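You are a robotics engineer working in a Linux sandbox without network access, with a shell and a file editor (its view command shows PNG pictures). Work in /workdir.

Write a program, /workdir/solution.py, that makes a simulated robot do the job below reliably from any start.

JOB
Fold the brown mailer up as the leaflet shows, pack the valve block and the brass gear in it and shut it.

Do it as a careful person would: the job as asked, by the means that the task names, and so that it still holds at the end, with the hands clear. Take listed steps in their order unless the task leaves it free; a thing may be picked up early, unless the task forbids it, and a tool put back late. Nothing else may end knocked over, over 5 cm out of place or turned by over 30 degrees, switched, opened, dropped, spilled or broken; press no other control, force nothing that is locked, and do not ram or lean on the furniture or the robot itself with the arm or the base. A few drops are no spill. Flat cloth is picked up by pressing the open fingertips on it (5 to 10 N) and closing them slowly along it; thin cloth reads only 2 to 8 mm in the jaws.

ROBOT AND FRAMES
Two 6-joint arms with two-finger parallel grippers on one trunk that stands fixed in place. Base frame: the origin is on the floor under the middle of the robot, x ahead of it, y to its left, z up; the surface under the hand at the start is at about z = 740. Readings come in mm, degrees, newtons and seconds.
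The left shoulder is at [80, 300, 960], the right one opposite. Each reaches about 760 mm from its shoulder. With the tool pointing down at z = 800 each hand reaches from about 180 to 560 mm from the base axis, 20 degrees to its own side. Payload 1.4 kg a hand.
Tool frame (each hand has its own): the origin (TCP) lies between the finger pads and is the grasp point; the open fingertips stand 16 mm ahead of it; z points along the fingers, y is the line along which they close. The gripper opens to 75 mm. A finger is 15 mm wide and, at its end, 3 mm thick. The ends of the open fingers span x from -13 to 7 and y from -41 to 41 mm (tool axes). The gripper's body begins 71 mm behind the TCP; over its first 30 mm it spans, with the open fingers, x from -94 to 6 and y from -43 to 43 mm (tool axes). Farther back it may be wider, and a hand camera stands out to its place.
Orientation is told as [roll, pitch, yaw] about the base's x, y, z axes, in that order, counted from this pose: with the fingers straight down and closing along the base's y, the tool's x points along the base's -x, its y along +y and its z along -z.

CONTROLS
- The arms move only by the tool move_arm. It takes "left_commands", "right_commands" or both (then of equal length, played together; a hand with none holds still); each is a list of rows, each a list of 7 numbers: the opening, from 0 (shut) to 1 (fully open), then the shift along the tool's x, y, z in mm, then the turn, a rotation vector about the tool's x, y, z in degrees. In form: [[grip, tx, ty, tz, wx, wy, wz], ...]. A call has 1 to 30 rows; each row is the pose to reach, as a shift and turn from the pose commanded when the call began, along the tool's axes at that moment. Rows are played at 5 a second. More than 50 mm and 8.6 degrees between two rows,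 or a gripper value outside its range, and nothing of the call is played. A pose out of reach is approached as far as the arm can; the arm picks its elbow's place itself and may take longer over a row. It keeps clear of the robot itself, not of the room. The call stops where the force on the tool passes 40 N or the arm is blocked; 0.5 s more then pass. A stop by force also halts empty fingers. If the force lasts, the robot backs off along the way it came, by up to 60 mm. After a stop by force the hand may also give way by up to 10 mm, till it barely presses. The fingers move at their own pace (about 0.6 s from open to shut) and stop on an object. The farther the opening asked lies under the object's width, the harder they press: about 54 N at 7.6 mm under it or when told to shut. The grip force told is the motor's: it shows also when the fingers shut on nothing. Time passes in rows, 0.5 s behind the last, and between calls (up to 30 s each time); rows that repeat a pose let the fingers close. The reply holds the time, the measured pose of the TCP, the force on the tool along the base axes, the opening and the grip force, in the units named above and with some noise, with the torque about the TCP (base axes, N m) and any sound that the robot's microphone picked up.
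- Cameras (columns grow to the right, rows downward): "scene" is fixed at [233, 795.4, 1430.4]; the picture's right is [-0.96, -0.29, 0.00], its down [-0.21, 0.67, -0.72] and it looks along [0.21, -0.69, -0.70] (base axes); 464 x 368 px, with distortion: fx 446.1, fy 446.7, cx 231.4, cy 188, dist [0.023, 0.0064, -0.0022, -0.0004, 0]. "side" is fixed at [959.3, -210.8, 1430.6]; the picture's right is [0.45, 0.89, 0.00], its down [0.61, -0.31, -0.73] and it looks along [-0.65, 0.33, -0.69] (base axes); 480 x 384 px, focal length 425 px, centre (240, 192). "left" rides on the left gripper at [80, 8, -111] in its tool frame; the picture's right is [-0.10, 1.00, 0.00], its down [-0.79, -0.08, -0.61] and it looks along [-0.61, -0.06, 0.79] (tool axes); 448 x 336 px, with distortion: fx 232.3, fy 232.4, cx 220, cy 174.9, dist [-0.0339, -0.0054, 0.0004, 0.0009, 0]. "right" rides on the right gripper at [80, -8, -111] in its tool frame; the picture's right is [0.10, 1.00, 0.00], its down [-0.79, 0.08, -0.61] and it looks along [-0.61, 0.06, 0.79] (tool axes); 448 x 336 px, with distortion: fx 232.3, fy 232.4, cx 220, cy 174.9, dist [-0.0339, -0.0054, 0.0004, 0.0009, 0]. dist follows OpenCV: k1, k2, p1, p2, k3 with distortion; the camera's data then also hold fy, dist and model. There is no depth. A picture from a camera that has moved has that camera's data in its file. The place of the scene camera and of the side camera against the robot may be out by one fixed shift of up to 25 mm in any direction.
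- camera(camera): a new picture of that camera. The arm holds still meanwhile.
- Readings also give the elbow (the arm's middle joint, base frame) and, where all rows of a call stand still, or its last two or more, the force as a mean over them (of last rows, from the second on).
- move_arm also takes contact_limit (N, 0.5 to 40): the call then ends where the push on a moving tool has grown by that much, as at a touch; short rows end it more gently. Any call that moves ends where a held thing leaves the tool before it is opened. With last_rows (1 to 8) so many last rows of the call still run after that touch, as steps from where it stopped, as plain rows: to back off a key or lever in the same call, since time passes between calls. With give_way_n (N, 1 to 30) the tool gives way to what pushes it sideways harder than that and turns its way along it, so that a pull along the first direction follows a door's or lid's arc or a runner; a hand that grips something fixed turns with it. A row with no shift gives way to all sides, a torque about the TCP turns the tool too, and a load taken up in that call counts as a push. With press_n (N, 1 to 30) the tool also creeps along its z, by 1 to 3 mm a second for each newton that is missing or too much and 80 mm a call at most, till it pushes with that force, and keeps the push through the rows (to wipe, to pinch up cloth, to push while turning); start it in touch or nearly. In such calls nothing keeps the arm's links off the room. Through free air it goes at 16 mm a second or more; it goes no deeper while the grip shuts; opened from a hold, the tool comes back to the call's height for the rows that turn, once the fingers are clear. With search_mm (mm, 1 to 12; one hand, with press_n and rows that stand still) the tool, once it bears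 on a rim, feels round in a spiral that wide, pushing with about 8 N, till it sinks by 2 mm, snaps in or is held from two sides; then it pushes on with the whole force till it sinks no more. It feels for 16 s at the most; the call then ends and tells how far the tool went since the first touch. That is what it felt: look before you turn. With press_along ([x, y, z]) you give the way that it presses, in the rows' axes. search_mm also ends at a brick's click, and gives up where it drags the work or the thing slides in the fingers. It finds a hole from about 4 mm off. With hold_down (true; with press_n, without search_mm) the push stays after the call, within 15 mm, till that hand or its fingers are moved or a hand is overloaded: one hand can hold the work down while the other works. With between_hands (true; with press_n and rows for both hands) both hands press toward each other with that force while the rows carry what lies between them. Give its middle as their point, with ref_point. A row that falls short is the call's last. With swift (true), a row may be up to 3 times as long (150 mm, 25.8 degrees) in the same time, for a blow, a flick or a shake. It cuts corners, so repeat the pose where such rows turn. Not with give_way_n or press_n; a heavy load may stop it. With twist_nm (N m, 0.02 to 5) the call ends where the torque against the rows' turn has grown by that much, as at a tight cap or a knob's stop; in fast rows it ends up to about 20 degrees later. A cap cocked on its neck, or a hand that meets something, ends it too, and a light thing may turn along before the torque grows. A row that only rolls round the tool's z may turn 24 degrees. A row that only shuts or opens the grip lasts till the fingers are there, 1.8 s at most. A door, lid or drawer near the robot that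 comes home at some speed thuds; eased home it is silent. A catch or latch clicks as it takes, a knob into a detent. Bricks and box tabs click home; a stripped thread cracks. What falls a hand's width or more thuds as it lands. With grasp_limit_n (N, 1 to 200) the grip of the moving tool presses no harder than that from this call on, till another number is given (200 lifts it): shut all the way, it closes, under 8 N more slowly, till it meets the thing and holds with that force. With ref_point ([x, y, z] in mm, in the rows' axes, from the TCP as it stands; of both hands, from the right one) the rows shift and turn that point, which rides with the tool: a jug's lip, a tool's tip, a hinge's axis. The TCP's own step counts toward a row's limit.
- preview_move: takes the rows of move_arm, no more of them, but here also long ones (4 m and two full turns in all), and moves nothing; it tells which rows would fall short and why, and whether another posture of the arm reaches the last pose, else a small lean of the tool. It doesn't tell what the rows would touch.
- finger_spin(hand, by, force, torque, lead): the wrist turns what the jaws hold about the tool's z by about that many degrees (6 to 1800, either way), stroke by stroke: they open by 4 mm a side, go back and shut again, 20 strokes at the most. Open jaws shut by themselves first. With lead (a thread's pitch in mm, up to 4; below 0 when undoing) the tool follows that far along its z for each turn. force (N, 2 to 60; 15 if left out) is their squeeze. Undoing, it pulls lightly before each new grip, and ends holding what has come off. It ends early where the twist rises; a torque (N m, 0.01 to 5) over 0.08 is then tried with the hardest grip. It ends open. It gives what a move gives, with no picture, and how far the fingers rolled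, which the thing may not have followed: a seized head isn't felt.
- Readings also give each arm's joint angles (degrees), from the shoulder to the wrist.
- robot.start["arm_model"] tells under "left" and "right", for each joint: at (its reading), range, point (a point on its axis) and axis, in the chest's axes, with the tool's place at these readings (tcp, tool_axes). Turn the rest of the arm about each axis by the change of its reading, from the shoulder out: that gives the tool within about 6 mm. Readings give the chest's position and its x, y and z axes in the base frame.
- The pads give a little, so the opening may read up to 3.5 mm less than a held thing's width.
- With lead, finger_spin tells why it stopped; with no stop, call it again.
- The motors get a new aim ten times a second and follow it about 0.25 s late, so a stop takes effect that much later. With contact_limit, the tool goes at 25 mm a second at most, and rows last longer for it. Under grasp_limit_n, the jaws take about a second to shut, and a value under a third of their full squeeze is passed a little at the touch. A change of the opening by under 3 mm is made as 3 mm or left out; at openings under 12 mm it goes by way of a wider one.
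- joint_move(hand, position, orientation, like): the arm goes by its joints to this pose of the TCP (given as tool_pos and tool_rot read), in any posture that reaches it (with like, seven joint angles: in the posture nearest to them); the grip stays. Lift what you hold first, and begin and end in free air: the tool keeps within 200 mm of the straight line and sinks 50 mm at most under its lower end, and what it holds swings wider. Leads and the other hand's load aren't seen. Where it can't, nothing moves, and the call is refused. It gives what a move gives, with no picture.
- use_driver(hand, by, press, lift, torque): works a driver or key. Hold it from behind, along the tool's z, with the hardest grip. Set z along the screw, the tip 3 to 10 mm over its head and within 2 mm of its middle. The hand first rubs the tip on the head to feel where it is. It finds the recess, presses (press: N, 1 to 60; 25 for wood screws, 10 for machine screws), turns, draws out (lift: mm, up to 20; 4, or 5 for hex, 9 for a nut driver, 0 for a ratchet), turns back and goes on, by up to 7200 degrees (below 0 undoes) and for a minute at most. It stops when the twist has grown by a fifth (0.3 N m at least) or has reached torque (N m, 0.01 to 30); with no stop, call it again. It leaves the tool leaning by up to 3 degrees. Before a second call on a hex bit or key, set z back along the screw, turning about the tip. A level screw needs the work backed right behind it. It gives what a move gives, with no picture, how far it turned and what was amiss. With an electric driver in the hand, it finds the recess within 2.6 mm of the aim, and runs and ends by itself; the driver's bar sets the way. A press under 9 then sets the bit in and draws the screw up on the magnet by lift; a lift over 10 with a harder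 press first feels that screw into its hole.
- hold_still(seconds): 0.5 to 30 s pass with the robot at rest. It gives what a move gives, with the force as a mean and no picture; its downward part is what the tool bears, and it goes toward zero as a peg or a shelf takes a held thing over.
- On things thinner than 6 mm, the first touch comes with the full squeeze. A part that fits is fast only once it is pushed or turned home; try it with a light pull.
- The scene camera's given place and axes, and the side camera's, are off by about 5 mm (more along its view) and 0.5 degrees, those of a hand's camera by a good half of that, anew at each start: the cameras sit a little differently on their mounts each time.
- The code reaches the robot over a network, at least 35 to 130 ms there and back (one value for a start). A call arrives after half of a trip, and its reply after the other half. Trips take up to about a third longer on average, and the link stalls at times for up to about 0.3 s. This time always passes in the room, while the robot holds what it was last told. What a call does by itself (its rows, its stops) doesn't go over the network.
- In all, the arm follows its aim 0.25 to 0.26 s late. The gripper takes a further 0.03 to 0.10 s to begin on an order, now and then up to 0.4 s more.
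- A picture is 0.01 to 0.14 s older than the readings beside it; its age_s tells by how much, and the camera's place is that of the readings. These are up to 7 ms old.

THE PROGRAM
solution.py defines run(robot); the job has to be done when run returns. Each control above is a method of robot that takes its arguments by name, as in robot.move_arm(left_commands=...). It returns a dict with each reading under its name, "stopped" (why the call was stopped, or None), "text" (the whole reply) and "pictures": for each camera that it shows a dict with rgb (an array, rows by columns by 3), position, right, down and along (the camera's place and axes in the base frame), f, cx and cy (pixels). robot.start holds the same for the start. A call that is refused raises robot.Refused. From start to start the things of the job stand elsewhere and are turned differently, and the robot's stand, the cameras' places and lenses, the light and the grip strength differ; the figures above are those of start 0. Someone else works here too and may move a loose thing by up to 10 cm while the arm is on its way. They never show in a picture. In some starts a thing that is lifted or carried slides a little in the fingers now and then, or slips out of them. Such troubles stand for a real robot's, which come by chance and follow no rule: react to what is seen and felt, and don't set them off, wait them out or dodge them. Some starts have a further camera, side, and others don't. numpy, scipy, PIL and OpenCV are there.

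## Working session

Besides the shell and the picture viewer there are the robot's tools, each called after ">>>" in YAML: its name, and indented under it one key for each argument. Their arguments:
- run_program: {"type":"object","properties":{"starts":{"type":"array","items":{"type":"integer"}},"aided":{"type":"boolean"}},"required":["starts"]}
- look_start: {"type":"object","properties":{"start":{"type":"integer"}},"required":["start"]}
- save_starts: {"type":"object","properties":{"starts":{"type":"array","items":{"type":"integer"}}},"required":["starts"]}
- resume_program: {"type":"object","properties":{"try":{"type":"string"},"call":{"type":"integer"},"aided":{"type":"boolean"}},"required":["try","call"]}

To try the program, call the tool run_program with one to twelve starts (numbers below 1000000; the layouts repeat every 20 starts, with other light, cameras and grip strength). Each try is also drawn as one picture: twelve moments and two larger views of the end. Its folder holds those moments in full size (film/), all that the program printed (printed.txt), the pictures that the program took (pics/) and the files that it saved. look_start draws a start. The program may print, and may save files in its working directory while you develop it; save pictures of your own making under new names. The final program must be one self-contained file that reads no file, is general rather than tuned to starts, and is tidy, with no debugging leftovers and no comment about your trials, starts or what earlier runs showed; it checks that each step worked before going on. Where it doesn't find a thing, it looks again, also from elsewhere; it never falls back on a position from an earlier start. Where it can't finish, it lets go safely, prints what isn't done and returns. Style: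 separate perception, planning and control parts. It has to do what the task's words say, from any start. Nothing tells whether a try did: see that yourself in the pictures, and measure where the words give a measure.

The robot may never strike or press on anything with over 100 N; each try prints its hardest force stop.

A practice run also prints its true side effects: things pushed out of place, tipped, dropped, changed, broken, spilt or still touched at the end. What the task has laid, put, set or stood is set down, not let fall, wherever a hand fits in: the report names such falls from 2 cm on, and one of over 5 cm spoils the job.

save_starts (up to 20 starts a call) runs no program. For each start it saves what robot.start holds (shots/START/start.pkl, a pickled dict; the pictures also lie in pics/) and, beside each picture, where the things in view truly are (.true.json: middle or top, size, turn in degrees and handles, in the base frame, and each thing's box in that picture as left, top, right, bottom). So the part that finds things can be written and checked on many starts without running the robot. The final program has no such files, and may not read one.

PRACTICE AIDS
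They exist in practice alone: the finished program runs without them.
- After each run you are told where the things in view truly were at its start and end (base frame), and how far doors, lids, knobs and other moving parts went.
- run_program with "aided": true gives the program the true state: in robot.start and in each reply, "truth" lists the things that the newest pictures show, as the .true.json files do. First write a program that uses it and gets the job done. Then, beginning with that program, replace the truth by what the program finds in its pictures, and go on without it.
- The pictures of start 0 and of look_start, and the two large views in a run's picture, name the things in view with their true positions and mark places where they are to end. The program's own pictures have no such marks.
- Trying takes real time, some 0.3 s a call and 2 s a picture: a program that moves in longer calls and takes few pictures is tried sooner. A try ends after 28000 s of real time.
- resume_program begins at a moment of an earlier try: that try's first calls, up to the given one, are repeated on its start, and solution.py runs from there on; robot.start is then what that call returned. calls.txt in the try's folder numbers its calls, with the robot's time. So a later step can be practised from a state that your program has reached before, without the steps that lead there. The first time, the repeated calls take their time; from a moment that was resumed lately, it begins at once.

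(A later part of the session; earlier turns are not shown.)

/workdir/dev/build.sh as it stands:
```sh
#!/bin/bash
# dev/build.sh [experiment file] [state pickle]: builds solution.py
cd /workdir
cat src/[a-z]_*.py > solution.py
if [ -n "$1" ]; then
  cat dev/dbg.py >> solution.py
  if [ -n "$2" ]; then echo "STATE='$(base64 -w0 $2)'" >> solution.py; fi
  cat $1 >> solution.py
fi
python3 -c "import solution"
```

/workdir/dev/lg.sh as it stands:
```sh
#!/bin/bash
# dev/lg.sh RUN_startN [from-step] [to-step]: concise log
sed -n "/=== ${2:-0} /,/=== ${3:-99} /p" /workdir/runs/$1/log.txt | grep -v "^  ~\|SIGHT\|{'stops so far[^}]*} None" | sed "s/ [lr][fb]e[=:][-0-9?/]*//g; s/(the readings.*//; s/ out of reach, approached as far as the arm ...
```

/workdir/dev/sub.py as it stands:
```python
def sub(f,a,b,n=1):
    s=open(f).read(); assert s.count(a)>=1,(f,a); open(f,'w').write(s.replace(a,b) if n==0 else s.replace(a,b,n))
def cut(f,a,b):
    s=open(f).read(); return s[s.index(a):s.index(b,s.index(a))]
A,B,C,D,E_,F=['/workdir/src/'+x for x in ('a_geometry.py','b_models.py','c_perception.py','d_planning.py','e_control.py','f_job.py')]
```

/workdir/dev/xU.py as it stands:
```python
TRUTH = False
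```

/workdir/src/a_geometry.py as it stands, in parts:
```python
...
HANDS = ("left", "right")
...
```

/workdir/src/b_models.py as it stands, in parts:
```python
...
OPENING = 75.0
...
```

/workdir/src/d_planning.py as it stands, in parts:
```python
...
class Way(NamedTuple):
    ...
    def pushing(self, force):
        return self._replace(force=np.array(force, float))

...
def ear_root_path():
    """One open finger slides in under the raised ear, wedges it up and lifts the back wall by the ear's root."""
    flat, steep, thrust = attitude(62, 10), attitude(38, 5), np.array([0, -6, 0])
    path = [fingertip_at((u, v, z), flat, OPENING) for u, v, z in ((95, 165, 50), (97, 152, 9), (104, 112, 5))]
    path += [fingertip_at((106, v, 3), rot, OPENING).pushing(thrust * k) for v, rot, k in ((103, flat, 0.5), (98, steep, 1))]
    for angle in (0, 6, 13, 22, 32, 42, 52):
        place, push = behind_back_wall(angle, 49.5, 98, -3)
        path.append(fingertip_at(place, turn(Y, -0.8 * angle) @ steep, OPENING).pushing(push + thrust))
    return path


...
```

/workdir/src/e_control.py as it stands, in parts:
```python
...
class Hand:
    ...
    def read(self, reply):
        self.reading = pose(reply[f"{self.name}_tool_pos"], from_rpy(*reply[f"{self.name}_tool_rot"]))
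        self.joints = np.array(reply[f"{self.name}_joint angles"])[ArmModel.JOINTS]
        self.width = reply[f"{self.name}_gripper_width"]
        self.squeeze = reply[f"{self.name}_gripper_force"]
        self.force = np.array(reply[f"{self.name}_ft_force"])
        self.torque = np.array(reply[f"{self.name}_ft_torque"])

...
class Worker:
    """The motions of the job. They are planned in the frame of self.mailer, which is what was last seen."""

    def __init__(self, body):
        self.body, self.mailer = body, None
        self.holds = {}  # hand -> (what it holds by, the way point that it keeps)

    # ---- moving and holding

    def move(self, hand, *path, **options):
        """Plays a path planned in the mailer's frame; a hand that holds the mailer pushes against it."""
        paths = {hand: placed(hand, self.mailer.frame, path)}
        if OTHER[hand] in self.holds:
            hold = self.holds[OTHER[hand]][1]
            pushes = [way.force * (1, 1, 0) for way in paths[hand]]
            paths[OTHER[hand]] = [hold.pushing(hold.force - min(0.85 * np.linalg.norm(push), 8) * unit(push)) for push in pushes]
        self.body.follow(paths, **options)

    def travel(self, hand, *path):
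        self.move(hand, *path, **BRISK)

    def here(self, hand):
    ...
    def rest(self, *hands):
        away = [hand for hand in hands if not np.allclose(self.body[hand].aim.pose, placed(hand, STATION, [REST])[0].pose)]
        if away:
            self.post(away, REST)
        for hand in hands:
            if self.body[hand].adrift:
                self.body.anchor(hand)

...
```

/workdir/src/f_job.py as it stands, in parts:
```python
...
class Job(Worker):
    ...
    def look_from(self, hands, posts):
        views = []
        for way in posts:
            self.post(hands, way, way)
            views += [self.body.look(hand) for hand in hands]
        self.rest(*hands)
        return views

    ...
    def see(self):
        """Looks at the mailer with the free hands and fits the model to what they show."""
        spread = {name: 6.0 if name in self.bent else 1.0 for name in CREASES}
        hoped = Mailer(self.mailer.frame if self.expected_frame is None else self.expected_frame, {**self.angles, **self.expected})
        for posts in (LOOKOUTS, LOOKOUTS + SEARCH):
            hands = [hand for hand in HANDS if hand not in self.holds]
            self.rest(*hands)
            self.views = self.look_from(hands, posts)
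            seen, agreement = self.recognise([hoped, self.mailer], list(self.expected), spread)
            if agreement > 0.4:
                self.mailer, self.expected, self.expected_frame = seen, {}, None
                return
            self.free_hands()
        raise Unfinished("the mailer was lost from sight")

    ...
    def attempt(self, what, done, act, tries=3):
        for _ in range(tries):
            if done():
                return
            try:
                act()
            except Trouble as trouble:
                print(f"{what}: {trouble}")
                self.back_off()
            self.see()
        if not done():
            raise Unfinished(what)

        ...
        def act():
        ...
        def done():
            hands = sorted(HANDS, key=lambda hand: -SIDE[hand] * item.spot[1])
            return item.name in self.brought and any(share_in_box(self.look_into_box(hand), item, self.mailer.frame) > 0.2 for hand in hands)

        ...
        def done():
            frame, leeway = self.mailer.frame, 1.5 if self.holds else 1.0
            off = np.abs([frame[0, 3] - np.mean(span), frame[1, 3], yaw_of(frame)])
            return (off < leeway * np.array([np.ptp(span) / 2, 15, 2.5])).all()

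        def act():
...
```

```bash
cd /workdir && grep "lift_edge" runs/090_start18/trace.txt | cut -c1-200; dev/lg.sh 090_start18; dev/lg.sh 085_start9 2 5; grep "lift_by_ear_root" runs/085_start*/trace.txt | grep "l at=8[0-9],98" | cut -c6-200
```

```text
136 lift_edge:1452 l at=-125,24,20 err=-2.2,4.0,-0.7 ff=0,0,0 P=0,1,-1 F=1 w=52 | r at=36,8,5 err=-3.9,-3.4,-5.8 ff=0,0,-16 P=-4,3,-24 F=26 w=0 >> 
137 lift_edge:1453 l at=-119,24,2 err=8.2,4.5,2.1 ff=15,-0,0 P=14,1,4 F=14 w=53 | r at=36,8,5 err=-10.5,-3.1,-9.1 ff=-8,0,-16 P=-8,5,-23 F=27 w=0 >> x=417
138 lift_edge:1454 l at=-82,24,59 err=7.4,5.4,-0.7 ff=11,-0,-11 P=13,-4,-16 F=21 w=52 | r at=36,8,5 err=-10.5,-3.0,-9.1 ff=-8,0,-16 P=-8,5,-23 F=27 w=0 >> F=69
139 lift_edge:1455 l at=-120,24,37 err=0.8,1.3,-0.0 ff=0,0,0 P=-2,2,1 F=4 w=52 | r at=36,8,5 err=-4.4,-2.2,-5.2 ff=0,0,-16 P=-1,5,-24 F=25 w=0 >> F=33
140 lift_edge:1456 l at=-128,24,97 err=3.8,-4.7,1.1 ff=0,0,0 P=-0,-1,2 F=2 w=52 | r at=36,8,5 err=-4.7,-2.1,-5.2 ff=0,0,-16 P=-3,5,-25 F=26 w=0 >> 
=== 2 back wall call 81 t=127
#94 t=152 SEE0 291.7 -20.8 y4.5 t0  | err [-0.2 -0.6  0.1]  0.64 1s
#107 t=174 SEE1 292.1 -13.7 y2.9 t0  | err [-0.  -0.9  0.1]  0.64 1s
#122 t=210 SEE2 293.6 -12.0 y2.0 t0 | err [0.9 0.4 0.3]  0.71 3s
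#135 t=244 SEE3 295.2 -12.4 y0.6 t0 B=12 | err [0.5 1.2 0.5]  0.66 4s
#148 t=277 SEE4 295.8 -12.0 y0.0 t0 B=19 | err [ 0.1  2.  -0. ]  0.64 4s
#161 t=318 SEE5 295.8 -12.0 y0.0 t0 B=40 | err [0.2 2.1 0. ]  0.67 4s
=== 3 front wall call 161 t=318
#177 t=348 SEE6 358.3 1.0 y-0.3 t0 B=40? | err [-0.3 -0.7 -0. ] B:31/40 L:5/1 0.58 1s
#192 t=384 SEE7 358.2 1.4 y-0.6 t0 F=42 B=36 | err [0.2 0.5 0.4]  0.60 2s
#212 t=422 SEE8 357.8 1.8 y-0.6 t0 F=91 B=36 | err [0.7 0.8 0.3]  0.72 5s
=== 4 back wall upright call 212 t=422
#230 t=453 SEE9 323.8 -1.2 y-0.6 t0 F=89? B=34? | err [ 0.1 -1.2 -0. ] L:4/-1 0.59 1s
PRINT raising the back wall: there is no room for the hand
#245 t=488 SEE10 323.8 -1.2 y-0.6 t0 F=89? B=34? | err [ 0.1 -0.6 -0. ] B:30/34 L:4/-1 0.55 11s
PRINT raising the back wall: there is no room for the hand
#260 t=521 SEE11 323.8 -1.2 y-0.6 t0 F=89? B=34? | err [ 0.1 -0.9 -0. ]  0.65 10s
#276 t=573 SEE12 323.8 -0.8 y-0.6 t0 F=89 B=50 L=25 | err [-0.1  1.5  0.1] lo:5/0 0.57 6s
=== 5 left ears call 276 t=573
085_start0/trace.txt:94 lift_by_ear_root:1408 l at=86,98,41 err=-3.1,-6.1,1.4 ff=-6,-6,5 P=-7,-6,5 F=11 w=75 | r at=13,-19,7 err=0.6,-1.6,-3.5 ff=5,5,-18 P=9,9,-24 F=27 w=0 >> B=62
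085_start12/trace.txt:132 lift_by_ear_root:1408 l at=86,98,41 err=-4.3,-6.0,1.5 ff=-6,-6,5 P=-5,-6,3 F=10 w=75 | r at=13,-18,7 err=1.0,-3.1,-4.2 ff=5,5,-18 P=8,8,-24 F=27 w=0 >> B=63
085_start13/trace.txt:113 lift_by_ear_root:1408 l at=86,98,41 err=-3.8,-4.5,0.6 ff=-6,-6,5 P=-7,-5,6 F=10 w=75 | r at=13,-20,7 err=2.9,-1.7,-4.5 ff=5,5,-18 P=6,8,-22 F=24 w=0 >> B=57
085_start16/trace.txt:183 lift_by_ear_root:1408 l at=86,98,41 err=-2.5,-5.2,3.6 ff=-6,-6,5 P=-8,-5,6 F=11 w=75 | r at=15,-15,7 err=-0.7,-3.9,-4.4 ff=5,5,-18 P=10,10,-24 F=28 w=0 >> B=63
085_start18/trace.txt:94 lift_by_ear_root:1408 l at=86,98,41 err=-2.6,-5.7,1.8 ff=-6,-6,5 P=-7,-5,5 F=9 w=75 | r at=12,-20,7 err=0.7,-2.1,-4.2 ff=5,5,-18 P=8,7,-21 F=23 w=0 >> B=59
085_start19/trace.txt:94 lift_by_ear_root:1408 l at=86,98,41 err=-4.1,-5.0,0.4 ff=-6,-6,5 P=-7,-5,6 F=11 w=75 | r at=13,-18,7 err=0.6,-2.6,-3.6 ff=5,5,-18 P=7,6,-20 F=21 w=0 >> B=60
085_start3/trace.txt:113 lift_by_ear_root:1408 l at=86,98,41 err=-2.1,-5.5,2.7 ff=-6,-6,5 P=-8,-4,5 F=10 w=75 | r at=14,-19,7 err=2.3,-3.4,-4.0 ff=5,5,-18 P=6,6,-19 F=20 w=0 >> B=62
085_start5/trace.txt:112 lift_by_ear_root:1408 l at=86,98,41 err=-3.8,-5.0,0.6 ff=-6,-6,5 P=-6,-5,7 F=11 w=75 | r at=15,-15,7 err=1.5,-3.3,-4.2 ff=5,5,-18 P=10,10,-27 F=30 w=0 >> B=64
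085_start7/trace.txt:128 lift_by_ear_root:1408 l at=86,98,41 err=-2.8,-6.0,2.3 ff=-6,-6,5 P=-7,-6,5 F=11 w=75 | r at=14,-19,7 err=-0.4,-1.1,-4.2 ff=5,5,-18 P=8,9,-22 F=26 w=0 >> B=59
085_start9/trace.txt:125 lift_by_ear_root:1408 l at=86,98,41 err=-8.4,-15.1,6.1 ff=-6,-6,5 P=-3,-0,4 F=4 w=75 | r at=13,-18,7 err=-0.5,-1.9,-3.7 ff=5,5,-18 P=8,7,-20 F=22 w=0 >> B=18 lbe=103
085_start9/trace.txt:138 lift_by_ear_root:1408 l at=86,98,41 err=-3.6,-9.8,5.4 ff=-6,-6,5 P=-7,-3,7 F=10 w=75 | r at=12,-18,7 err=0.6,-2.8,-3.8 ff=5,5,-18 P=8,8,-22 F=24 w=0 >> B=66
```

```bash
cd /workdir && python3 - <<'EOF'
exec(open('dev/sub.py').read())
sub(F,'''        for _ in range(tries):
            if done():
                return
            try:
                act()
            except Trouble as trouble:
''','''        for _ in range(tries):
            try:
                if done():
                    return
                act()
                self.rest(*self.idle)
            except Trouble as trouble:
''')
sub(F,'''            hands = [hand for hand in HANDS if hand not in self.holds]
            self.rest(*hands)
            self.views = self.look_from(hands, posts)
''','''            self.views = self.look_from(self.idle, posts)
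''')
sub(E_,'''    # ---- moving and holding

''','''    # ---- moving and holding

    @property
    def idle(self):
        return [hand for hand in HANDS if hand not in self.holds]

''')
sub(D,"steep, OPENING).pushing(push + thrust))","steep, OPENING).pushing(push + thrust * np.interp(angle, (6, 22), (1, 1.3))))")
EOF
dev/build.sh dev/xU.py
```

```text
(no output)
```

>>> run_program:
  starts: [3,9,13,16,19,0,1,2,4,6,8,14]
  aided: true

```text
start 3: the program ran to its end; ended at 1003 s after 463 calls; force stops 3, the hardest at 52 N; side effects: none; picture: runs/091_start3/film.png
truly, at the start (base frame, mm): brown mailer middle [256.0, 134.0, 741.0], turned -90.0 degrees; valve block middle [368.0, 377.0, 748.0], turned -47.0 degrees; brown mailer inside top [260.0, 134.0, 743.0], turned -90.0 degrees; brass gear middle [369.0, -213.0, 748.0], turned -121.0 degrees; brown mailer right wall top middle [257.0, -30.0, 741.0], turned to 0.0 degrees (shut 90.0, open 0.0); brown mailer right inner wall middle [257.0, -65.0, 741.0], turned to 0.0 degrees (shut 90.0, open 0.0); brown mailer right outer wall middle [257.0, 4.0, 741.0], turned to -0.0 degrees (shut 90.0, open 0.0); brown mailer right back ear middle [344.0, 15.0, 741.0], turned to 0.0 degrees (shut 90.0, open 0.0); brown mailer right front ear middle [170.0, 14.0, 741.0], turned to -0.0 degrees (shut 90.0, open 0.0); brown mailer right lid wing middle [432.0, 25.0, 741.0], turned to 0.0 degrees (shut 90.0, open 0.0); brown mailer left back ear middle [343.0, 255.0, 741.0], turned to 0.0 degrees (shut 90.0, open 0.0); brown mailer left outer wall middle [256.0, 264.0, 741.0], turned to -0.0 degrees (shut 90.0, open 0.0); brown mailer back wall middle [345.0, 135.0, 741.0], turned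 to -0.0 degrees (shut 90.0, open 0.0); brown mailer left wall top middle [256.0, 299.0, 741.0], turned to 0.0 degrees (shut 90.0, open 0.0); brown mailer front wall middle [169.0, 134.0, 741.0], turned to 0.0 degrees (shut 90.0, open 0.0); brown mailer left inner wall middle [256.0, 334.0, 741.0], turned to 0.0 degrees (shut 90.0, open 0.0)
truly, at the end (base frame, mm): brown mailer middle [388.0, -12.0, 741.0], turned -97.0 degrees; valve block middle [429.0, 396.0, 748.0], turned 0.0 degrees; brown mailer inside top [392.0, -13.0, 743.0], turned -97.0 degrees; brass gear middle [430.0, -396.0, 748.0], turned -166.0 degrees; brown mailer right inner wall middle [365.0, -210.0, 743.0], turned to 0.8 degrees (shut 90.0, open 0.0); brown mailer right wall top middle [369.0, -176.0, 742.0], turned to 1.0 degrees (shut 90.0, open 0.0); brown mailer left inner wall middle [405.0, 129.0, 786.0], turned to 49.1 degrees (shut 90.0, open 0.0); brown mailer right front ear middle [345.0, -111.0, 771.0], turned to 71.9 degrees (shut 90.0, open 0.0); brown mailer left wall top middle [407.0, 147.0, 758.0], turned to 67.0 degrees (shut 90.0, open 0.0); brown mailer right outer wall middle [373.0, -141.0, 742.0], turned to 0.0 degrees (shut 90.0, open 0.0); brown mailer right back ear middle [429.0, -115.0, 780.0], turned to 83.5 degrees (shut 90.0, open 0.0); brown mailer right lid wing middle [506.0, -137.0, 832.0], turned to 0.0 degrees (shut 90.0, open 0.0); brown mailer left front ear middle [369.0, 87.0, 771.0], turned to 86.4 degrees (shut 90.0, open 0.0); brown mailer left outer wall middle [403.0, 116.0, 748.0], turned to 11.8 degrees (shut 90.0, open 0.0); brown mailer left back ear middle [455.0, 86.0, 779.0], turned to 65.2 degrees (shut 90.0, open 0.0); brown mailer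 left lid wing middle [524.0, 80.0, 840.0], turned to 30.3 degrees (shut 90.0, open 0.0)
truly, parts that move: brown mailer right wall top turns from 90 (shut) to 0 (open) degrees: 0 at the start, 0 to 1.6 on the way, 1 at the end; brown mailer right inner wall turns from 90 (shut) to 0 (open) degrees: 0 at the start, 0 to 0.9 on the way, 0.8 at the end; brown mailer right outer wall turns from 90 (shut) to 0 (open) degrees: -0 at the start, -0.1 to 1.8 on the way, 0 at the end; brown mailer right back ear turns from 90 (shut) to 0 (open) degrees: 0 at the start, -0.8 to 171.7 on the way, 83.5 at the end; brown mailer right front ear turns from 90 (shut) to 0 (open) degrees: -0 at the start, -75.5 to 172 on the way, 71.9 at the end; brown mailer right lid wing turns from 90 (shut) to 0 (open) degrees: 0 at the start, 0 to 0 on the way, 0 at the end; brown mailer left back ear turns from 90 (shut) to 0 (open) degrees: 0 at the start, 0 to 157 on the way, 65.2 at the end; brown mailer left outer wall turns from 90 (shut) to 0 (open) degrees: -0 at the start, -4.8 to 90.4 on the way, 11.8 at the end
raising the front wall: stopped in row 16 (right hand): the force on the tool passed its limit at 40 N (the readings are from after the stop); the commanded pose is now the measured one
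locking the left side: stopped in row 6 (left hand): the force on the tool passed its limit at 43 N (the readings are from after the stop); the commanded pose is now the measured one
locking the left side: stopped in row 2 (left hand): the force on the tool passed its limit at 52 N (the readings are from after the stop); the commanded pose is now the measured one
STOPPED 8 the mailer was lost from sight
388.2 -12.4 y-6.7 t0 F=92? B=56? L=-13? lfe=86 lbe=65 lo=12 lr=67 li=49 lw=30 rfe=72 rbe=84

start 9: the program ran to its end; ended at 1440 s after 658 calls; force stops 0; side effects: none; picture: runs/091_start9/film.png
truly, at the start (base frame, mm): brown mailer middle [295.0, -116.0, 741.0], turned -63.0 degrees; valve block middle [427.0, 144.0, 748.0], turned 48.0 degrees; brown mailer inside top [298.0, -114.0, 743.0], turned -63.0 degrees; brass gear middle [444.0, -345.0, 748.0], turned 71.0 degrees; brown mailer left back ear middle [318.0, 30.0, 741.0], turned to 0.0 degrees (shut 90.0, open 0.0); brown mailer left outer wall middle [236.0, 1.0, 741.0], turned to -0.0 degrees (shut 90.0, open 0.0); brown mailer left wall top middle [221.0, 32.0, 741.0], turned to 0.0 degrees (shut 90.0, open 0.0); brown mailer left inner wall middle [205.0, 62.0, 741.0], turned to 0.0 degrees (shut 90.0, open 0.0); brown mailer right front ear middle [271.0, -262.0, 741.0], turned to -0.0 degrees (shut 90.0, open 0.0); brown mailer right outer wall middle [353.0, -232.0, 741.0], turned to -0.0 degrees (shut 90.0, open 0.0); brown mailer right wall top middle [369.0, -263.0, 741.0], turned to 0.0 degrees (shut 90.0, open 0.0); brown mailer right inner wall middle [384.0, -294.0, 741.0], turned to 0.0 degrees (shut 90.0, open 0.0); brown mailer left lid wing middle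 [401.0, 61.0, 741.0], turned to 0.0 degrees (shut 90.0, open 0.0); brown mailer left front ear middle [163.0, -47.0, 741.0], turned to -0.0 degrees (shut 90.0, open 0.0); brown mailer back wall middle [373.0, -76.0, 741.0], turned to -0.0 degrees (shut 90.0, open 0.0); brown mailer front wall middle [216.0, -155.0, 741.0], turned to 0.0 degrees (shut 90.0, open 0.0)
truly, at the end (base frame, mm): brown mailer middle [375.0, -3.0, 741.0], turned -87.0 degrees; valve block middle [372.0, 31.0, 751.0], turned 3.0 degrees; brown mailer inside top [379.0, -2.0, 743.0], turned -87.0 degrees; brass gear middle [375.0, -36.0, 751.0], turned 44.0 degrees; brown mailer left wall top middle [370.0, 92.0, 805.0], turned to 87.8 degrees (shut 90.0, open 0.0); brown mailer right wall top middle [381.0, -98.0, 804.0], turned to 90.8 degrees (shut 90.0, open 0.0); brown mailer left front ear middle [338.0, 91.0, 772.0], turned to 89.5 degrees (shut 90.0, open 0.0); brown mailer left outer wall middle [370.0, 96.0, 773.0], turned to 89.6 degrees (shut 90.0, open 0.0); brown mailer right outer wall middle [381.0, -101.0, 773.0], turned to 89.6 degrees (shut 90.0, open 0.0); brown mailer left inner wall middle [370.0, 89.0, 774.0], turned to 91.5 degrees (shut 90.0, open 0.0); brown mailer left lid wing middle [371.0, 85.0, 779.0], turned to 89.1 degrees (shut 90.0, open 0.0); brown mailer right lid wing middle [381.0, -90.0, 779.0], turned to 89.1 degrees (shut 90.0, open 0.0); brown mailer right inner wall middle [380.0, -94.0, 773.0], turned to 88.6 degrees (shut 90.0, open 0.0); brown mailer left back ear middle [401.0, 94.0, 771.0], turned to 89.5 degrees (shut 90.0, open 0.0); brown mailer lid middle [375.0, -3.0, 802.0], turned to 91.2 degrees (shut 90.0, open 0.0); brown mailer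 front wall middle [318.0, -6.0, 773.0], turned to 89.2 degrees (shut 90.0, open 0.0)
truly, parts that move: brown mailer left back ear turns from 90 (shut) to 0 (open) degrees: 0 at the start, 0 to 160.6 on the way, 89.5 at the end; brown mailer left outer wall turns from 90 (shut) to 0 (open) degrees: -0 at the start, -3.8 to 90.4 on the way, 89.6 at the end; brown mailer left wall top turns from 90 (shut) to 0 (open) degrees: 0 at the start, 0 to 98 on the way, 87.8 at the end; brown mailer left inner wall turns from 90 (shut) to 0 (open) degrees: 0 at the start, 0 to 107.6 on the way, 91.5 at the end; brown mailer right front ear turns from 90 (shut) to 0 (open) degrees: -0 at the start, -76.3 to 172 on the way, 89.5 at the end; brown mailer right outer wall turns from 90 (shut) to 0 (open) degrees: -0 at the start, -0.1 to 90.4 on the way, 89.6 at the end; brown mailer right wall top turns from 90 (shut) to 0 (open) degrees: 0 at the start, 0 to 97.2 on the way, 90.8 at the end; brown mailer right inner wall turns from 90 (shut) to 0 (open) degrees: 0 at the start, 0 to 107.3 on the way, 88.6 at the end
packing the brass gear: the brass gear has been moved
375.4 -2.6 y3.3 t0 L=91 T=88?

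start 13: the program ran to its end; ended at 1384 s after 622 calls; force stops 0; side effects: none; picture: runs/091_start13/film.png
truly, at the start (base frame, mm): brown mailer middle [271.0, 70.0, 741.0], turned -63.0 degrees; valve block middle [439.0, 318.0, 748.0], turned 10.0 degrees; brown mailer inside top [274.0, 72.0, 743.0], turned -63.0 degrees; brass gear middle [524.0, -304.0, 748.0], turned -5.0 degrees; brown mailer left inner wall middle [181.0, 248.0, 741.0], turned to 0.0 degrees (shut 90.0, open 0.0); brown mailer left wall top middle [197.0, 217.0, 741.0], turned to 0.0 degrees (shut 90.0, open 0.0); brown mailer left back ear middle [294.0, 216.0, 741.0], turned to 0.0 degrees (shut 90.0, open 0.0); brown mailer left lid wing middle [377.0, 247.0, 741.0], turned to 0.0 degrees (shut 90.0, open 0.0); brown mailer left outer wall middle [212.0, 186.0, 741.0], turned to -0.0 degrees (shut 90.0, open 0.0); brown mailer right inner wall middle [360.0, -108.0, 741.0], turned to 0.0 degrees (shut 90.0, open 0.0); brown mailer left front ear middle [139.0, 138.0, 741.0], turned to -0.0 degrees (shut 90.0, open 0.0)
truly, at the end (base frame, mm): brown mailer middle [376.0, -11.0, 741.0], turned -90.0 degrees; valve block middle [378.0, 27.0, 751.0], turned -1.0 degrees; brown mailer inside top [380.0, -11.0, 743.0], turned -90.0 degrees; brown mailer right wall top middle [375.0, -107.0, 805.0], turned to 89.9 degrees (shut 90.0, open 0.0); brown mailer right front ear middle [344.0, -106.0, 772.0], turned to 89.5 degrees (shut 90.0, open 0.0); brown mailer right outer wall middle [375.0, -110.0, 773.0], turned to 89.6 degrees (shut 90.0, open 0.0); brown mailer left wall top middle [377.0, 84.0, 805.0], turned to 89.7 degrees (shut 90.0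, open 0.0); brown mailer right lid wing middle [376.0, -99.0, 779.0], turned to 89.1 degrees (shut 90.0, open 0.0); brown mailer right inner wall middle [375.0, -103.0, 774.0], turned to 89.4 degrees (shut 90.0, open 0.0); brown mailer right back ear middle [406.0, -107.0, 771.0], turned to 89.5 degrees (shut 90.0, open 0.0); brown mailer left outer wall middle [377.0, 87.0, 773.0], turned to 89.6 degrees (shut 90.0, open 0.0); brown mailer left inner wall middle [377.0, 80.0, 774.0], turned to 89.6 degrees (shut 90.0, open 0.0); brown mailer left lid wing middle [378.0, 76.0, 779.0], turned to 89.1 degrees (shut 90.0, open 0.0); brown mailer left back ear middle [408.0, 83.0, 771.0], turned to 89.5 degrees (shut 90.0, open 0.0); brown mailer lid middle [376.0, -11.0, 802.0], turned to 91.2 degrees (shut 90.0, open 0.0); brown mailer front wall middle [319.0, -11.0, 773.0], turned to 89.2 degrees (shut 90.0, open 0.0)
truly, parts that move: brown mailer left inner wall turns from 90 (shut) to 0 (open) degrees: 0 at the start, 0 to 107.6 on the way, 89.6 at the end; brown mailer left wall top turns from 90 (shut) to 0 (open) degrees: 0 at the start, 0 to 95.8 on the way, 89.7 at the end; brown mailer left back ear turns from 90 (shut) to 0 (open) degrees: 0 at the start, 0 to 161 on the way, 89.5 at the end; brown mailer left lid wing turns from 90 (shut) to 0 (open) degrees: 0 at the start, 0 to 168.6 on the way, 89.1 at the end; brown mailer left outer wall turns from 90 (shut) to 0 (open) degrees: -0 at the start, -5.4 to 90.4 on the way, 89.6 at the end; brown mailer right inner wall turns from 90 (shut) to 0 (open) degrees: 0 at the start, 0 to 107.4 on the way, 89.4 at the end; brown mailer left front ear turns from 90 (shut) to 0 (open) degrees: -0 at the start,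 -77.6 to 172 on the way, 89.5 at the end; brown mailer lid turns from 90 (shut) to 0 (open) degrees: -0 at the start, -1.5 to 91.2 on the way, 91.2 at the end
376.2 -11.4 y-0.6 t0 L=91 T=88?

start 16: the program ran to its end; ended at 1367 s after 644 calls; force stops 0; side effects: none; picture: runs/091_start16/film.png
truly, at the start (base frame, mm): brown mailer middle [248.0, -48.0, 741.0], turned -125.0 degrees; valve block middle [316.0, 233.0, 748.0], turned 52.0 degrees; brown mailer inside top [251.0, -50.0, 743.0], turned -125.0 degrees; brass gear middle [354.0, -356.0, 748.0], turned -133.0 degrees; brown mailer left wall top middle [344.0, 86.0, 741.0], turned to 0.0 degrees (shut 90.0, open 0.0); brown mailer left inner wall middle [363.0, 114.0, 741.0], turned to 0.0 degrees (shut 90.0, open 0.0); brown mailer left outer wall middle [323.0, 58.0, 741.0], turned to -0.0 degrees (shut 90.0, open 0.0); brown mailer left front ear middle [247.0, 100.0, 741.0], turned to -0.0 degrees (shut 90.0, open 0.0); brown mailer left back ear middle [388.0, -1.0, 741.0], turned to 0.0 degrees (shut 90.0, open 0.0); brown mailer front wall middle [176.0, 3.0, 741.0], turned to 0.0 degrees (shut 90.0, open 0.0); brown mailer back wall middle [320.0, -99.0, 741.0], turned to -0.0 degrees (shut 90.0, open 0.0); brown mailer left lid wing middle [454.0, -60.0, 741.0], turned to 0.0 degrees (shut 90.0, open 0.0); brown mailer lid middle [390.0, -149.0, 741.0], turned to -0.0 degrees (shut 90.0, open 0.0); brown mailer right front ear middle [108.0, -95.0, 741.0], turned to -0.0 degrees (shut 90.0, open 0.0); brown mailer right outer wall middle [172.0, -154.0, 741.0], turned to -0.0 degrees (shut 90.0, open 0.0); brown mailer right lid wing middle [326.0, -239.0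, 741.0], turned to 0.0 degrees (shut 90.0, open 0.0)
truly, at the end (base frame, mm): brown mailer middle [380.0, 0.0, 741.0], turned -87.0 degrees; valve block middle [377.0, 38.0, 751.0], turned 3.0 degrees; brown mailer inside top [384.0, 0.0, 743.0], turned -87.0 degrees; brass gear middle [378.0, -32.0, 751.0], turned 170.0 degrees; brown mailer left wall top middle [375.0, 95.0, 805.0], turned to 85.2 degrees (shut 90.0, open 0.0); brown mailer right wall top middle [385.0, -95.0, 805.0], turned to 87.4 degrees (shut 90.0, open 0.0); brown mailer left front ear middle [344.0, 93.0, 772.0], turned to 89.5 degrees (shut 90.0, open 0.0); brown mailer left outer wall middle [375.0, 98.0, 773.0], turned to 89.6 degrees (shut 90.0, open 0.0); brown mailer right outer wall middle [385.0, -98.0, 773.0], turned to 89.6 degrees (shut 90.0, open 0.0); brown mailer left inner wall middle [376.0, 91.0, 774.0], turned to 94.2 degrees (shut 90.0, open 0.0); brown mailer left lid wing middle [377.0, 87.0, 779.0], turned to 90.2 degrees (shut 90.0, open 0.0); brown mailer right inner wall middle [384.0, -91.0, 774.0], turned to 91.9 degrees (shut 90.0, open 0.0); brown mailer right lid wing middle [385.0, -87.0, 779.0], turned to 89.1 degrees (shut 90.0, open 0.0); brown mailer left back ear middle [406.0, 96.0, 771.0], turned to 89.5 degrees (shut 90.0, open 0.0); brown mailer right back ear middle [415.0, -94.0, 771.0], turned to 89.5 degrees (shut 90.0, open 0.0); brown mailer lid middle [380.0, 0.0, 802.0], turned to 91.1 degrees (shut 90.0, open 0.0)
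truly, parts that move: brown mailer left wall top turns from 90 (shut) to 0 (open) degrees: 0 at the start, 0 to 97.1 on the way, 85.2 at the end; brown mailer left inner wall turns from 90 (shut) to 0 (open) degrees: 0 at the start, 0 to 110.4 on the way, 94.2 at the end; brown mailer left outer wall turns from 90 (shut) to 0 (open) degrees: -0 at the start, -0 to 90.4 on the way, 89.6 at the end; brown mailer left front ear turns from 90 (shut) to 0 (open) degrees: -0 at the start, -76.2 to 172 on the way, 89.5 at the end; brown mailer left back ear turns from 90 (shut) to 0 (open) degrees: 0 at the start, 0 to 161.8 on the way, 89.5 at the end; brown mailer front wall turns from 90 (shut) to 0 (open) degrees: 0 at the start, 0 to 160.7 on the way, 89.2 at the end; brown mailer back wall turns from 90 (shut) to 0 (open) degrees: -0 at the start, -0 to 91.2 on the way, 91.2 at the end; brown mailer left lid wing turns from 90 (shut) to 0 (open) degrees: 0 at the start, -1.5 to 164.9 on the way, 90.2 at the end
380.0 0.0 y3.0 t0 L=91 T=88? lr=85 li=94

start 19: the program ran to its end; ended at 1245 s after 568 calls; force stops 1, the hardest at 51 N; side effects: none; picture: runs/091_start19/film.png
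truly, at the start (base frame, mm): brown mailer middle [403.0, 180.0, 741.0], turned -122.0 degrees; valve block middle [593.0, 418.0, 748.0], turned -155.0 degrees; brown mailer inside top [407.0, 178.0, 743.0], turned -122.0 degrees; brass gear middle [548.0, -106.0, 748.0], turned -42.0 degrees; brown mailer front wall middle [329.0, 227.0, 741.0], turned to 0.0 degrees (shut 90.0, open 0.0); brown mailer left front ear middle [393.0, 328.0, 741.0], turned to -0.0 degrees (shut 90.0, open 0.0); brown mailer right front ear middle [266.0, 124.0, 741.0], turned to -0.0 degrees (shut 90.0, open 0.0); brown mailer left outer wall middle [472.0, 291.0, 741.0], turned to -0.0 degrees (shut 90.0, open 0.0); brown mailer left wall top middle [490.0, 321.0, 741.0], turned to 0.0 degrees (shut 90.0, open 0.0); brown mailer right outer wall middle [335.0, 70.0, 741.0], turned to -0.0 degrees (shut 90.0, open 0.0); brown mailer left inner wall middle [508.0, 350.0, 741.0], turned to 0.0 degrees (shut 90.0, open 0.0); brown mailer right wall top middle [316.0, 40.0, 741.0], turned to 0.0 degrees (shut 90.0, open 0.0); brown mailer back wall middle [478.0, 134.0, 741.0], turned to -0.0 degrees (shut 90.0, open 0.0); brown mailer left back ear middle [540.0, 237.0, 741.0], turned to 0.0 degrees (shut 90.0, open 0.0); brown mailer right inner wall middle [298.0, 11.0, 741.0], turned to 0.0 degrees (shut 90.0, open 0.0); brown mailer right back ear middle [414.0, 33.0, 741.0], turned to 0.0 degrees (shut 90.0, open 0.0)
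truly, at the end (base frame, mm): brown mailer middle [375.0, -7.0, 741.0], turned -91.0 degrees; valve block middle [370.0, 24.0, 751.0], turned 178.0 degrees; brown mailer inside top [379.0, -7.0, 743.0], turned -91.0 degrees; brass gear middle [374.0, -39.0, 751.0], turned -84.0 degrees; brown mailer right wall top middle [373.0, -102.0, 805.0], turned to 84.2 degrees (shut 90.0, open 0.0); brown mailer left wall top middle [377.0, 88.0, 805.0], turned to 89.7 degrees (shut 90.0, open 0.0); brown mailer right front ear middle [341.0, -102.0, 772.0], turned to 89.5 degrees (shut 90.0, open 0.0); brown mailer right outer wall middle [373.0, -106.0, 773.0], turned to 89.6 degrees (shut 90.0, open 0.0); brown mailer right inner wall middle [373.0, -99.0, 774.0], turned to 95.1 degrees (shut 90.0, open 0.0); brown mailer right lid wing middle [374.0, -94.0, 779.0], turned to 89.8 degrees (shut 90.0, open 0.0); brown mailer left front ear middle [345.0, 88.0, 772.0], turned to 89.5 degrees (shut 90.0, open 0.0); brown mailer left outer wall middle [377.0, 91.0, 773.0], turned to 89.6 degrees (shut 90.0, open 0.0); brown mailer right back ear middle [404.0, -103.0, 771.0], turned to 89.5 degrees (shut 90.0, open 0.0); brown mailer left inner wall middle [377.0, 84.0, 774.0], turned to 89.7 degrees (shut 90.0, open 0.0); brown mailer left lid wing middle [377.0, 80.0, 779.0], turned to 89.6 degrees (shut 90.0, open 0.0); brown mailer left back ear middle [408.0, 87.0, 771.0], turned to 89.5 degrees (shut 90.0, open 0.0)
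truly, parts that move: brown mailer front wall turns from 90 (shut) to 0 (open) degrees: 0 at the start, 0 to 160.1 on the way, 89.2 at the end; brown mailer left front ear turns from 90 (shut) to 0 (open) degrees: -0 at the start, -74.1 to 172 on the way, 89.5 at the end; brown mailer right front ear turns from 90 (shut) to 0 (open) degrees: -0 at the start, -74.1 to 172 on the way, 89.5 at the end; brown mailer left outer wall turns from 90 (shut) to 0 (open) degrees: -0 at the start, -0 to 90.4 on the way, 89.6 at the end; brown mailer left wall top turns from 90 (shut) to 0 (open) degrees: 0 at the start, 0 to 95.9 on the way, 89.7 at the end; brown mailer right outer wall turns from 90 (shut) to 0 (open) degrees: -0 at the start, -0 to 90.4 on the way, 89.6 at the end; brown mailer left inner wall turns from 90 (shut) to 0 (open) degrees: 0 at the start, 0 to 106.8 on the way, 89.7 at the end; brown mailer right wall top turns from 90 (shut) to 0 (open) degrees: 0 at the start, 0 to 98.4 on the way, 84.2 at the end
packing the brass gear: stopped in row 5 (right hand): the force on the tool passed its limit at 51 N (the readings are from after the stop); the commanded pose is now the measured one
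374.8 -7.2 y-1.1 t0 L=91? T=88? rr=84 ri=95

start 0: the program ran to its end; ended at 1270 s after 560 calls; force stops 0; side effects: none; picture: runs/091_start0/film.png
truly, at the start (base frame, mm): brown mailer middle [344.0, 93.0, 741.0], turned -69.0 degrees; valve block middle [412.0, 461.0, 748.0], turned -143.0 degrees; brown mailer inside top [348.0, 95.0, 743.0], turned -69.0 degrees; brass gear middle [374.0, -187.0, 748.0], turned -106.0 degrees; brown mailer right front ear middle [306.0, -50.0, 741.0], turned to -0.0 degrees (shut 90.0, open 0.0); brown mailer left inner wall middle [273.0, 279.0, 741.0], turned to 0.0 degrees (shut 90.0, open 0.0); brown mailer left wall top middle [285.0, 247.0, 741.0], turned to 0.0 degrees (shut 90.0, open 0.0); brown mailer left back ear middle [382.0, 236.0, 741.0], turned to 0.0 degrees (shut 90.0, open 0.0); brown mailer front wall middle [262.0, 62.0, 741.0], turned to 0.0 degrees (shut 90.0, open 0.0); brown mailer left outer wall middle [297.0, 215.0, 741.0], turned to -0.0 degrees (shut 90.0, open 0.0); brown mailer right outer wall middle [391.0, -28.0, 741.0], turned to -0.0 degrees (shut 90.0, open 0.0); brown mailer right wall top middle [403.0, -61.0, 741.0], turned to 0.0 degrees (shut 90.0, open 0.0); brown mailer left lid wing middle [468.0, 259.0, 741.0], turned to 0.0 degrees (shut 90.0, open 0.0); brown mailer right inner wall middle [416.0, -93.0, 741.0], turned to 0.0 degrees (shut 90.0, open 0.0); brown mailer left front ear middle [220.0, 174.0, 741.0], turned to -0.0 degrees (shut 90.0, open 0.0); brown mailer right back ear middle [468.0, 13.0, 741.0], turned to 0.0 degrees (shut 90.0, open 0.0)
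truly, at the end (base frame, mm): brown mailer middle [369.0, 0.0, 741.0], turned -85.0 degrees; valve block middle [366.0, 36.0, 751.0], turned -175.0 degrees; brown mailer inside top [373.0, 1.0, 743.0], turned -85.0 degrees; brass gear middle [371.0, -30.0, 751.0], turned -143.0 degrees; brown mailer left wall top middle [360.0, 95.0, 805.0], turned to 89.6 degrees (shut 90.0, open 0.0); brown mailer right wall top middle [378.0, -95.0, 805.0], turned to 90.1 degrees (shut 90.0, open 0.0); brown mailer right front ear middle [346.0, -97.0, 772.0], turned to 89.5 degrees (shut 90.0, open 0.0); brown mailer left outer wall middle [360.0, 98.0, 773.0], turned to 89.6 degrees (shut 90.0, open 0.0); brown mailer left front ear middle [328.0, 92.0, 772.0], turned to 89.5 degrees (shut 90.0, open 0.0); brown mailer right outer wall middle [378.0, -98.0, 773.0], turned to 89.6 degrees (shut 90.0, open 0.0); brown mailer left inner wall middle [361.0, 91.0, 774.0], turned to 89.7 degrees (shut 90.0, open 0.0); brown mailer left lid wing middle [362.0, 86.0, 779.0], turned to 91.8 degrees (shut 90.0, open 0.0); brown mailer right inner wall middle [378.0, -91.0, 774.0], turned to 89.2 degrees (shut 90.0, open 0.0); brown mailer right lid wing middle [378.0, -86.0, 779.0], turned to 90.1 degrees (shut 90.0, open 0.0); brown mailer left back ear middle [391.0, 98.0, 771.0], turned to 89.5 degrees (shut 90.0, open 0.0); brown mailer right back ear middle [409.0, -92.0, 771.0], turned to 89.5 degrees (shut 90.0, open 0.0)
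truly, parts that move: brown mailer right front ear turns from 90 (shut) to 0 (open) degrees: -0 at the start, -72.3 to 172 on the way, 89.5 at the end; brown mailer left inner wall turns from 90 (shut) to 0 (open) degrees: 0 at the start, 0 to 107.4 on the way, 89.7 at the end; brown mailer left wall top turns from 90 (shut) to 0 (open) degrees: 0 at the start, 0 to 91.2 on the way, 89.6 at the end; brown mailer left back ear turns from 90 (shut) to 0 (open) degrees: 0 at the start, 0 to 159.6 on the way, 89.5 at the end; brown mailer front wall turns from 90 (shut) to 0 (open) degrees: 0 at the start, 0 to 159.6 on the way, 89.2 at the end; brown mailer left outer wall turns from 90 (shut) to 0 (open) degrees: -0 at the start, -0 to 90.4 on the way, 89.6 at the end; brown mailer right outer wall turns from 90 (shut) to 0 (open) degrees: -0 at the start, -0 to 90.4 on the way, 89.6 at the end; brown mailer right wall top turns from 90 (shut) to 0 (open) degrees: 0 at the start, 0 to 97.8 on the way, 90.1 at the end
369.0 0.2 y5.3 t0 L=91? T=88?

start 1: the program ran to its end; ended at 1256 s after 578 calls; force stops 0; side effects: none; picture: runs/091_start1/film.png
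truly, at the start (base frame, mm): brown mailer middle [341.0, -38.0, 741.0], turned -72.0 degrees; valve block middle [483.0, 294.0, 748.0], turned -80.0 degrees; brown mailer inside top [344.0, -37.0, 743.0], turned -72.0 degrees; brass gear middle [524.0, -240.0, 748.0], turned 171.0 degrees; brown mailer left wall top middle [290.0, 119.0, 741.0], turned to 0.0 degrees (shut 90.0, open 0.0); brown mailer left outer wall middle [301.0, 86.0, 741.0], turned to -0.0 degrees (shut 90.0, open 0.0); brown mailer left front ear middle [221.0, 49.0, 741.0], turned to -0.0 degrees (shut 90.0, open 0.0); brown mailer left inner wall middle [279.0, 151.0, 741.0], turned to 0.0 degrees (shut 90.0, open 0.0); brown mailer left back ear middle [386.0, 103.0, 741.0], turned to 0.0 degrees (shut 90.0, open 0.0); brown mailer front wall middle [257.0, -65.0, 741.0], turned to 0.0 degrees (shut 90.0, open 0.0); brown mailer back wall middle [425.0, -11.0, 741.0], turned to -0.0 degrees (shut 90.0, open 0.0); brown mailer left lid wing middle [473.0, 121.0, 741.0], turned to 0.0 degrees (shut 90.0, open 0.0); brown mailer lid middle [507.0, 16.0, 741.0], turned to -0.0 degrees (shut 90.0, open 0.0); brown mailer right inner wall middle [402.0, -227.0, 741.0], turned to 0.0 degrees (shut 90.0, open 0.0); brown mailer right front ear middle [295.0, -179.0, 741.0], turned to -0.0 degrees (shut 90.0, open 0.0); brown mailer right outer wall middle [381.0, -162.0, 741.0], turned to -0.0 degrees (shut 90.0, open 0.0)
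truly, at the end (base frame, mm): brown mailer middle [370.0, -4.0, 741.0], turned -87.0 degrees; valve block middle [370.0, 31.0, 751.0], turned 3.0 degrees; brown mailer inside top [374.0, -3.0, 743.0], turned -87.0 degrees; brass gear middle [370.0, -36.0, 751.0], turned 145.0 degrees; brown mailer right wall top middle [375.0, -99.0, 804.0], turned to 91.3 degrees (shut 90.0, open 0.0); brown mailer left wall top middle [365.0, 91.0, 805.0], turned to 90.3 degrees (shut 90.0, open 0.0); brown mailer right front ear middle [343.0, -100.0, 772.0], turned to 89.5 degrees (shut 90.0, open 0.0); brown mailer right outer wall middle [375.0, -102.0, 773.0], turned to 89.6 degrees (shut 90.0, open 0.0); brown mailer left front ear middle [333.0, 90.0, 772.0], turned to 89.5 degrees (shut 90.0, open 0.0); brown mailer left outer wall middle [365.0, 95.0, 773.0], turned to 89.6 degrees (shut 90.0, open 0.0); brown mailer right inner wall middle [375.0, -95.0, 773.0], turned to 88.0 degrees (shut 90.0, open 0.0); brown mailer right lid wing middle [375.0, -91.0, 779.0], turned to 89.9 degrees (shut 90.0, open 0.0); brown mailer left inner wall middle [365.0, 88.0, 773.0], turned to 89.1 degrees (shut 90.0, open 0.0); brown mailer left lid wing middle [366.0, 84.0, 779.0], turned to 89.3 degrees (shut 90.0, open 0.0); brown mailer left back ear middle [396.0, 93.0, 771.0], turned to 89.5 degrees (shut 90.0, open 0.0); brown mailer right back ear middle [406.0, -97.0, 771.0], turned to 89.5 degrees (shut 90.0, open 0.0)
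truly, parts that move: brown mailer left wall top turns from 90 (shut) to 0 (open) degrees: 0 at the start, 0 to 96.5 on the way, 90.3 at the end; brown mailer left outer wall turns from 90 (shut) to 0 (open) degrees: -0 at the start, -0 to 90.4 on the way, 89.6 at the end; brown mailer left front ear turns from 90 (shut) to 0 (open) degrees: -0 at the start, -76.1 to 172 on the way, 89.5 at the end; brown mailer left inner wall turns from 90 (shut) to 0 (open) degrees: 0 at the start, 0 to 107.2 on the way, 89.1 at the end; brown mailer left back ear turns from 90 (shut) to 0 (open) degrees: 0 at the start, 0 to 161.6 on the way, 89.5 at the end; brown mailer front wall turns from 90 (shut) to 0 (open) degrees: 0 at the start, 0 to 160.7 on the way, 89.2 at the end; brown mailer back wall turns from 90 (shut) to 0 (open) degrees: -0 at the start, -0 to 122.4 on the way, 91.2 at the end; brown mailer left lid wing turns from 90 (shut) to 0 (open) degrees: 0 at the start, 0 to 169.9 on the way, 89.3 at the end
370.0 -3.8 y2.9 t0 L=91? T=88?

start 2: the program ran to its end; ended at 1587 s after 699 calls; force stops 2, the hardest at 47 N; side effects: none; picture: runs/091_start2/film.png
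truly, at the start (base frame, mm): brown mailer middle [318.0, -28.0, 741.0], turned -102.0 degrees; valve block middle [434.0, 268.0, 748.0], turned 17.0 degrees; brown mailer inside top [322.0, -29.0, 743.0], turned -102.0 degrees; brass gear middle [431.0, -402.0, 748.0], turned 163.0 degrees; brown mailer left outer wall middle [344.0, 100.0, 741.0], turned to -0.0 degrees (shut 90.0, open 0.0); brown mailer left wall top middle [351.0, 134.0, 741.0], turned to 0.0 degrees (shut 90.0, open 0.0); brown mailer left front ear middle [257.0, 107.0, 741.0], turned to -0.0 degrees (shut 90.0, open 0.0); brown mailer left inner wall middle [358.0, 167.0, 741.0], turned to 0.0 degrees (shut 90.0, open 0.0); brown mailer left back ear middle [427.0, 72.0, 741.0], turned to 0.0 degrees (shut 90.0, open 0.0); brown mailer right outer wall middle [292.0, -155.0, 741.0], turned to -0.0 degrees (shut 90.0, open 0.0); brown mailer right wall top middle [285.0, -189.0, 741.0], turned to 0.0 degrees (shut 90.0, open 0.0); brown mailer front wall middle [232.0, -10.0, 741.0], turned to 0.0 degrees (shut 90.0, open 0.0); brown mailer right inner wall middle [278.0, -223.0, 741.0], turned to 0.0 degrees (shut 90.0, open 0.0); brown mailer right back ear middle [379.0, -163.0, 741.0], turned to 0.0 degrees (shut 90.0, open 0.0); brown mailer right front ear middle [209.0, -128.0, 741.0], turned to -0.0 degrees (shut 90.0, open 0.0); brown mailer back wall middle [404.0, -46.0, 741.0], turned to -0.0 degrees (shut 90.0, open 0.0)
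truly, at the end (base frame, mm): brown mailer middle [359.0, -8.0, 741.0], turned -87.0 degrees; valve block middle [356.0, 30.0, 751.0], turned 2.0 degrees; brown mailer inside top [363.0, -8.0, 743.0], turned -87.0 degrees; brown mailer right wall top middle [364.0, -103.0, 805.0], turned to 89.5 degrees (shut 90.0, open 0.0); brown mailer left wall top middle [354.0, 87.0, 805.0], turned to 89.1 degrees (shut 90.0, open 0.0); brown mailer right outer wall middle [364.0, -106.0, 773.0], turned to 89.6 degrees (shut 90.0, open 0.0); brown mailer right inner wall middle [364.0, -99.0, 774.0], turned to 89.9 degrees (shut 90.0, open 0.0); brown mailer right lid wing middle [364.0, -94.0, 779.0], turned to 91.0 degrees (shut 90.0, open 0.0); brown mailer left outer wall middle [354.0, 90.0, 773.0], turned to 89.6 degrees (shut 90.0, open 0.0); brown mailer left front ear middle [323.0, 85.0, 772.0], turned to 89.5 degrees (shut 90.0, open 0.0); brown mailer right back ear middle [395.0, -101.0, 771.0], turned to 89.5 degrees (shut 90.0, open 0.0); brown mailer left inner wall middle [355.0, 83.0, 774.0], turned to 90.3 degrees (shut 90.0, open 0.0); brown mailer left lid wing middle [356.0, 79.0, 779.0], turned to 90.7 degrees (shut 90.0, open 0.0); brown mailer left back ear middle [385.0, 89.0, 771.0], turned to 89.5 degrees (shut 90.0, open 0.0); brown mailer lid middle [359.0, -8.0, 802.0], turned to 91.2 degrees (shut 90.0, open 0.0); brown mailer front wall middle [302.0, -11.0, 773.0], turned to 89.2 degrees (shut 90.0, open 0.0)
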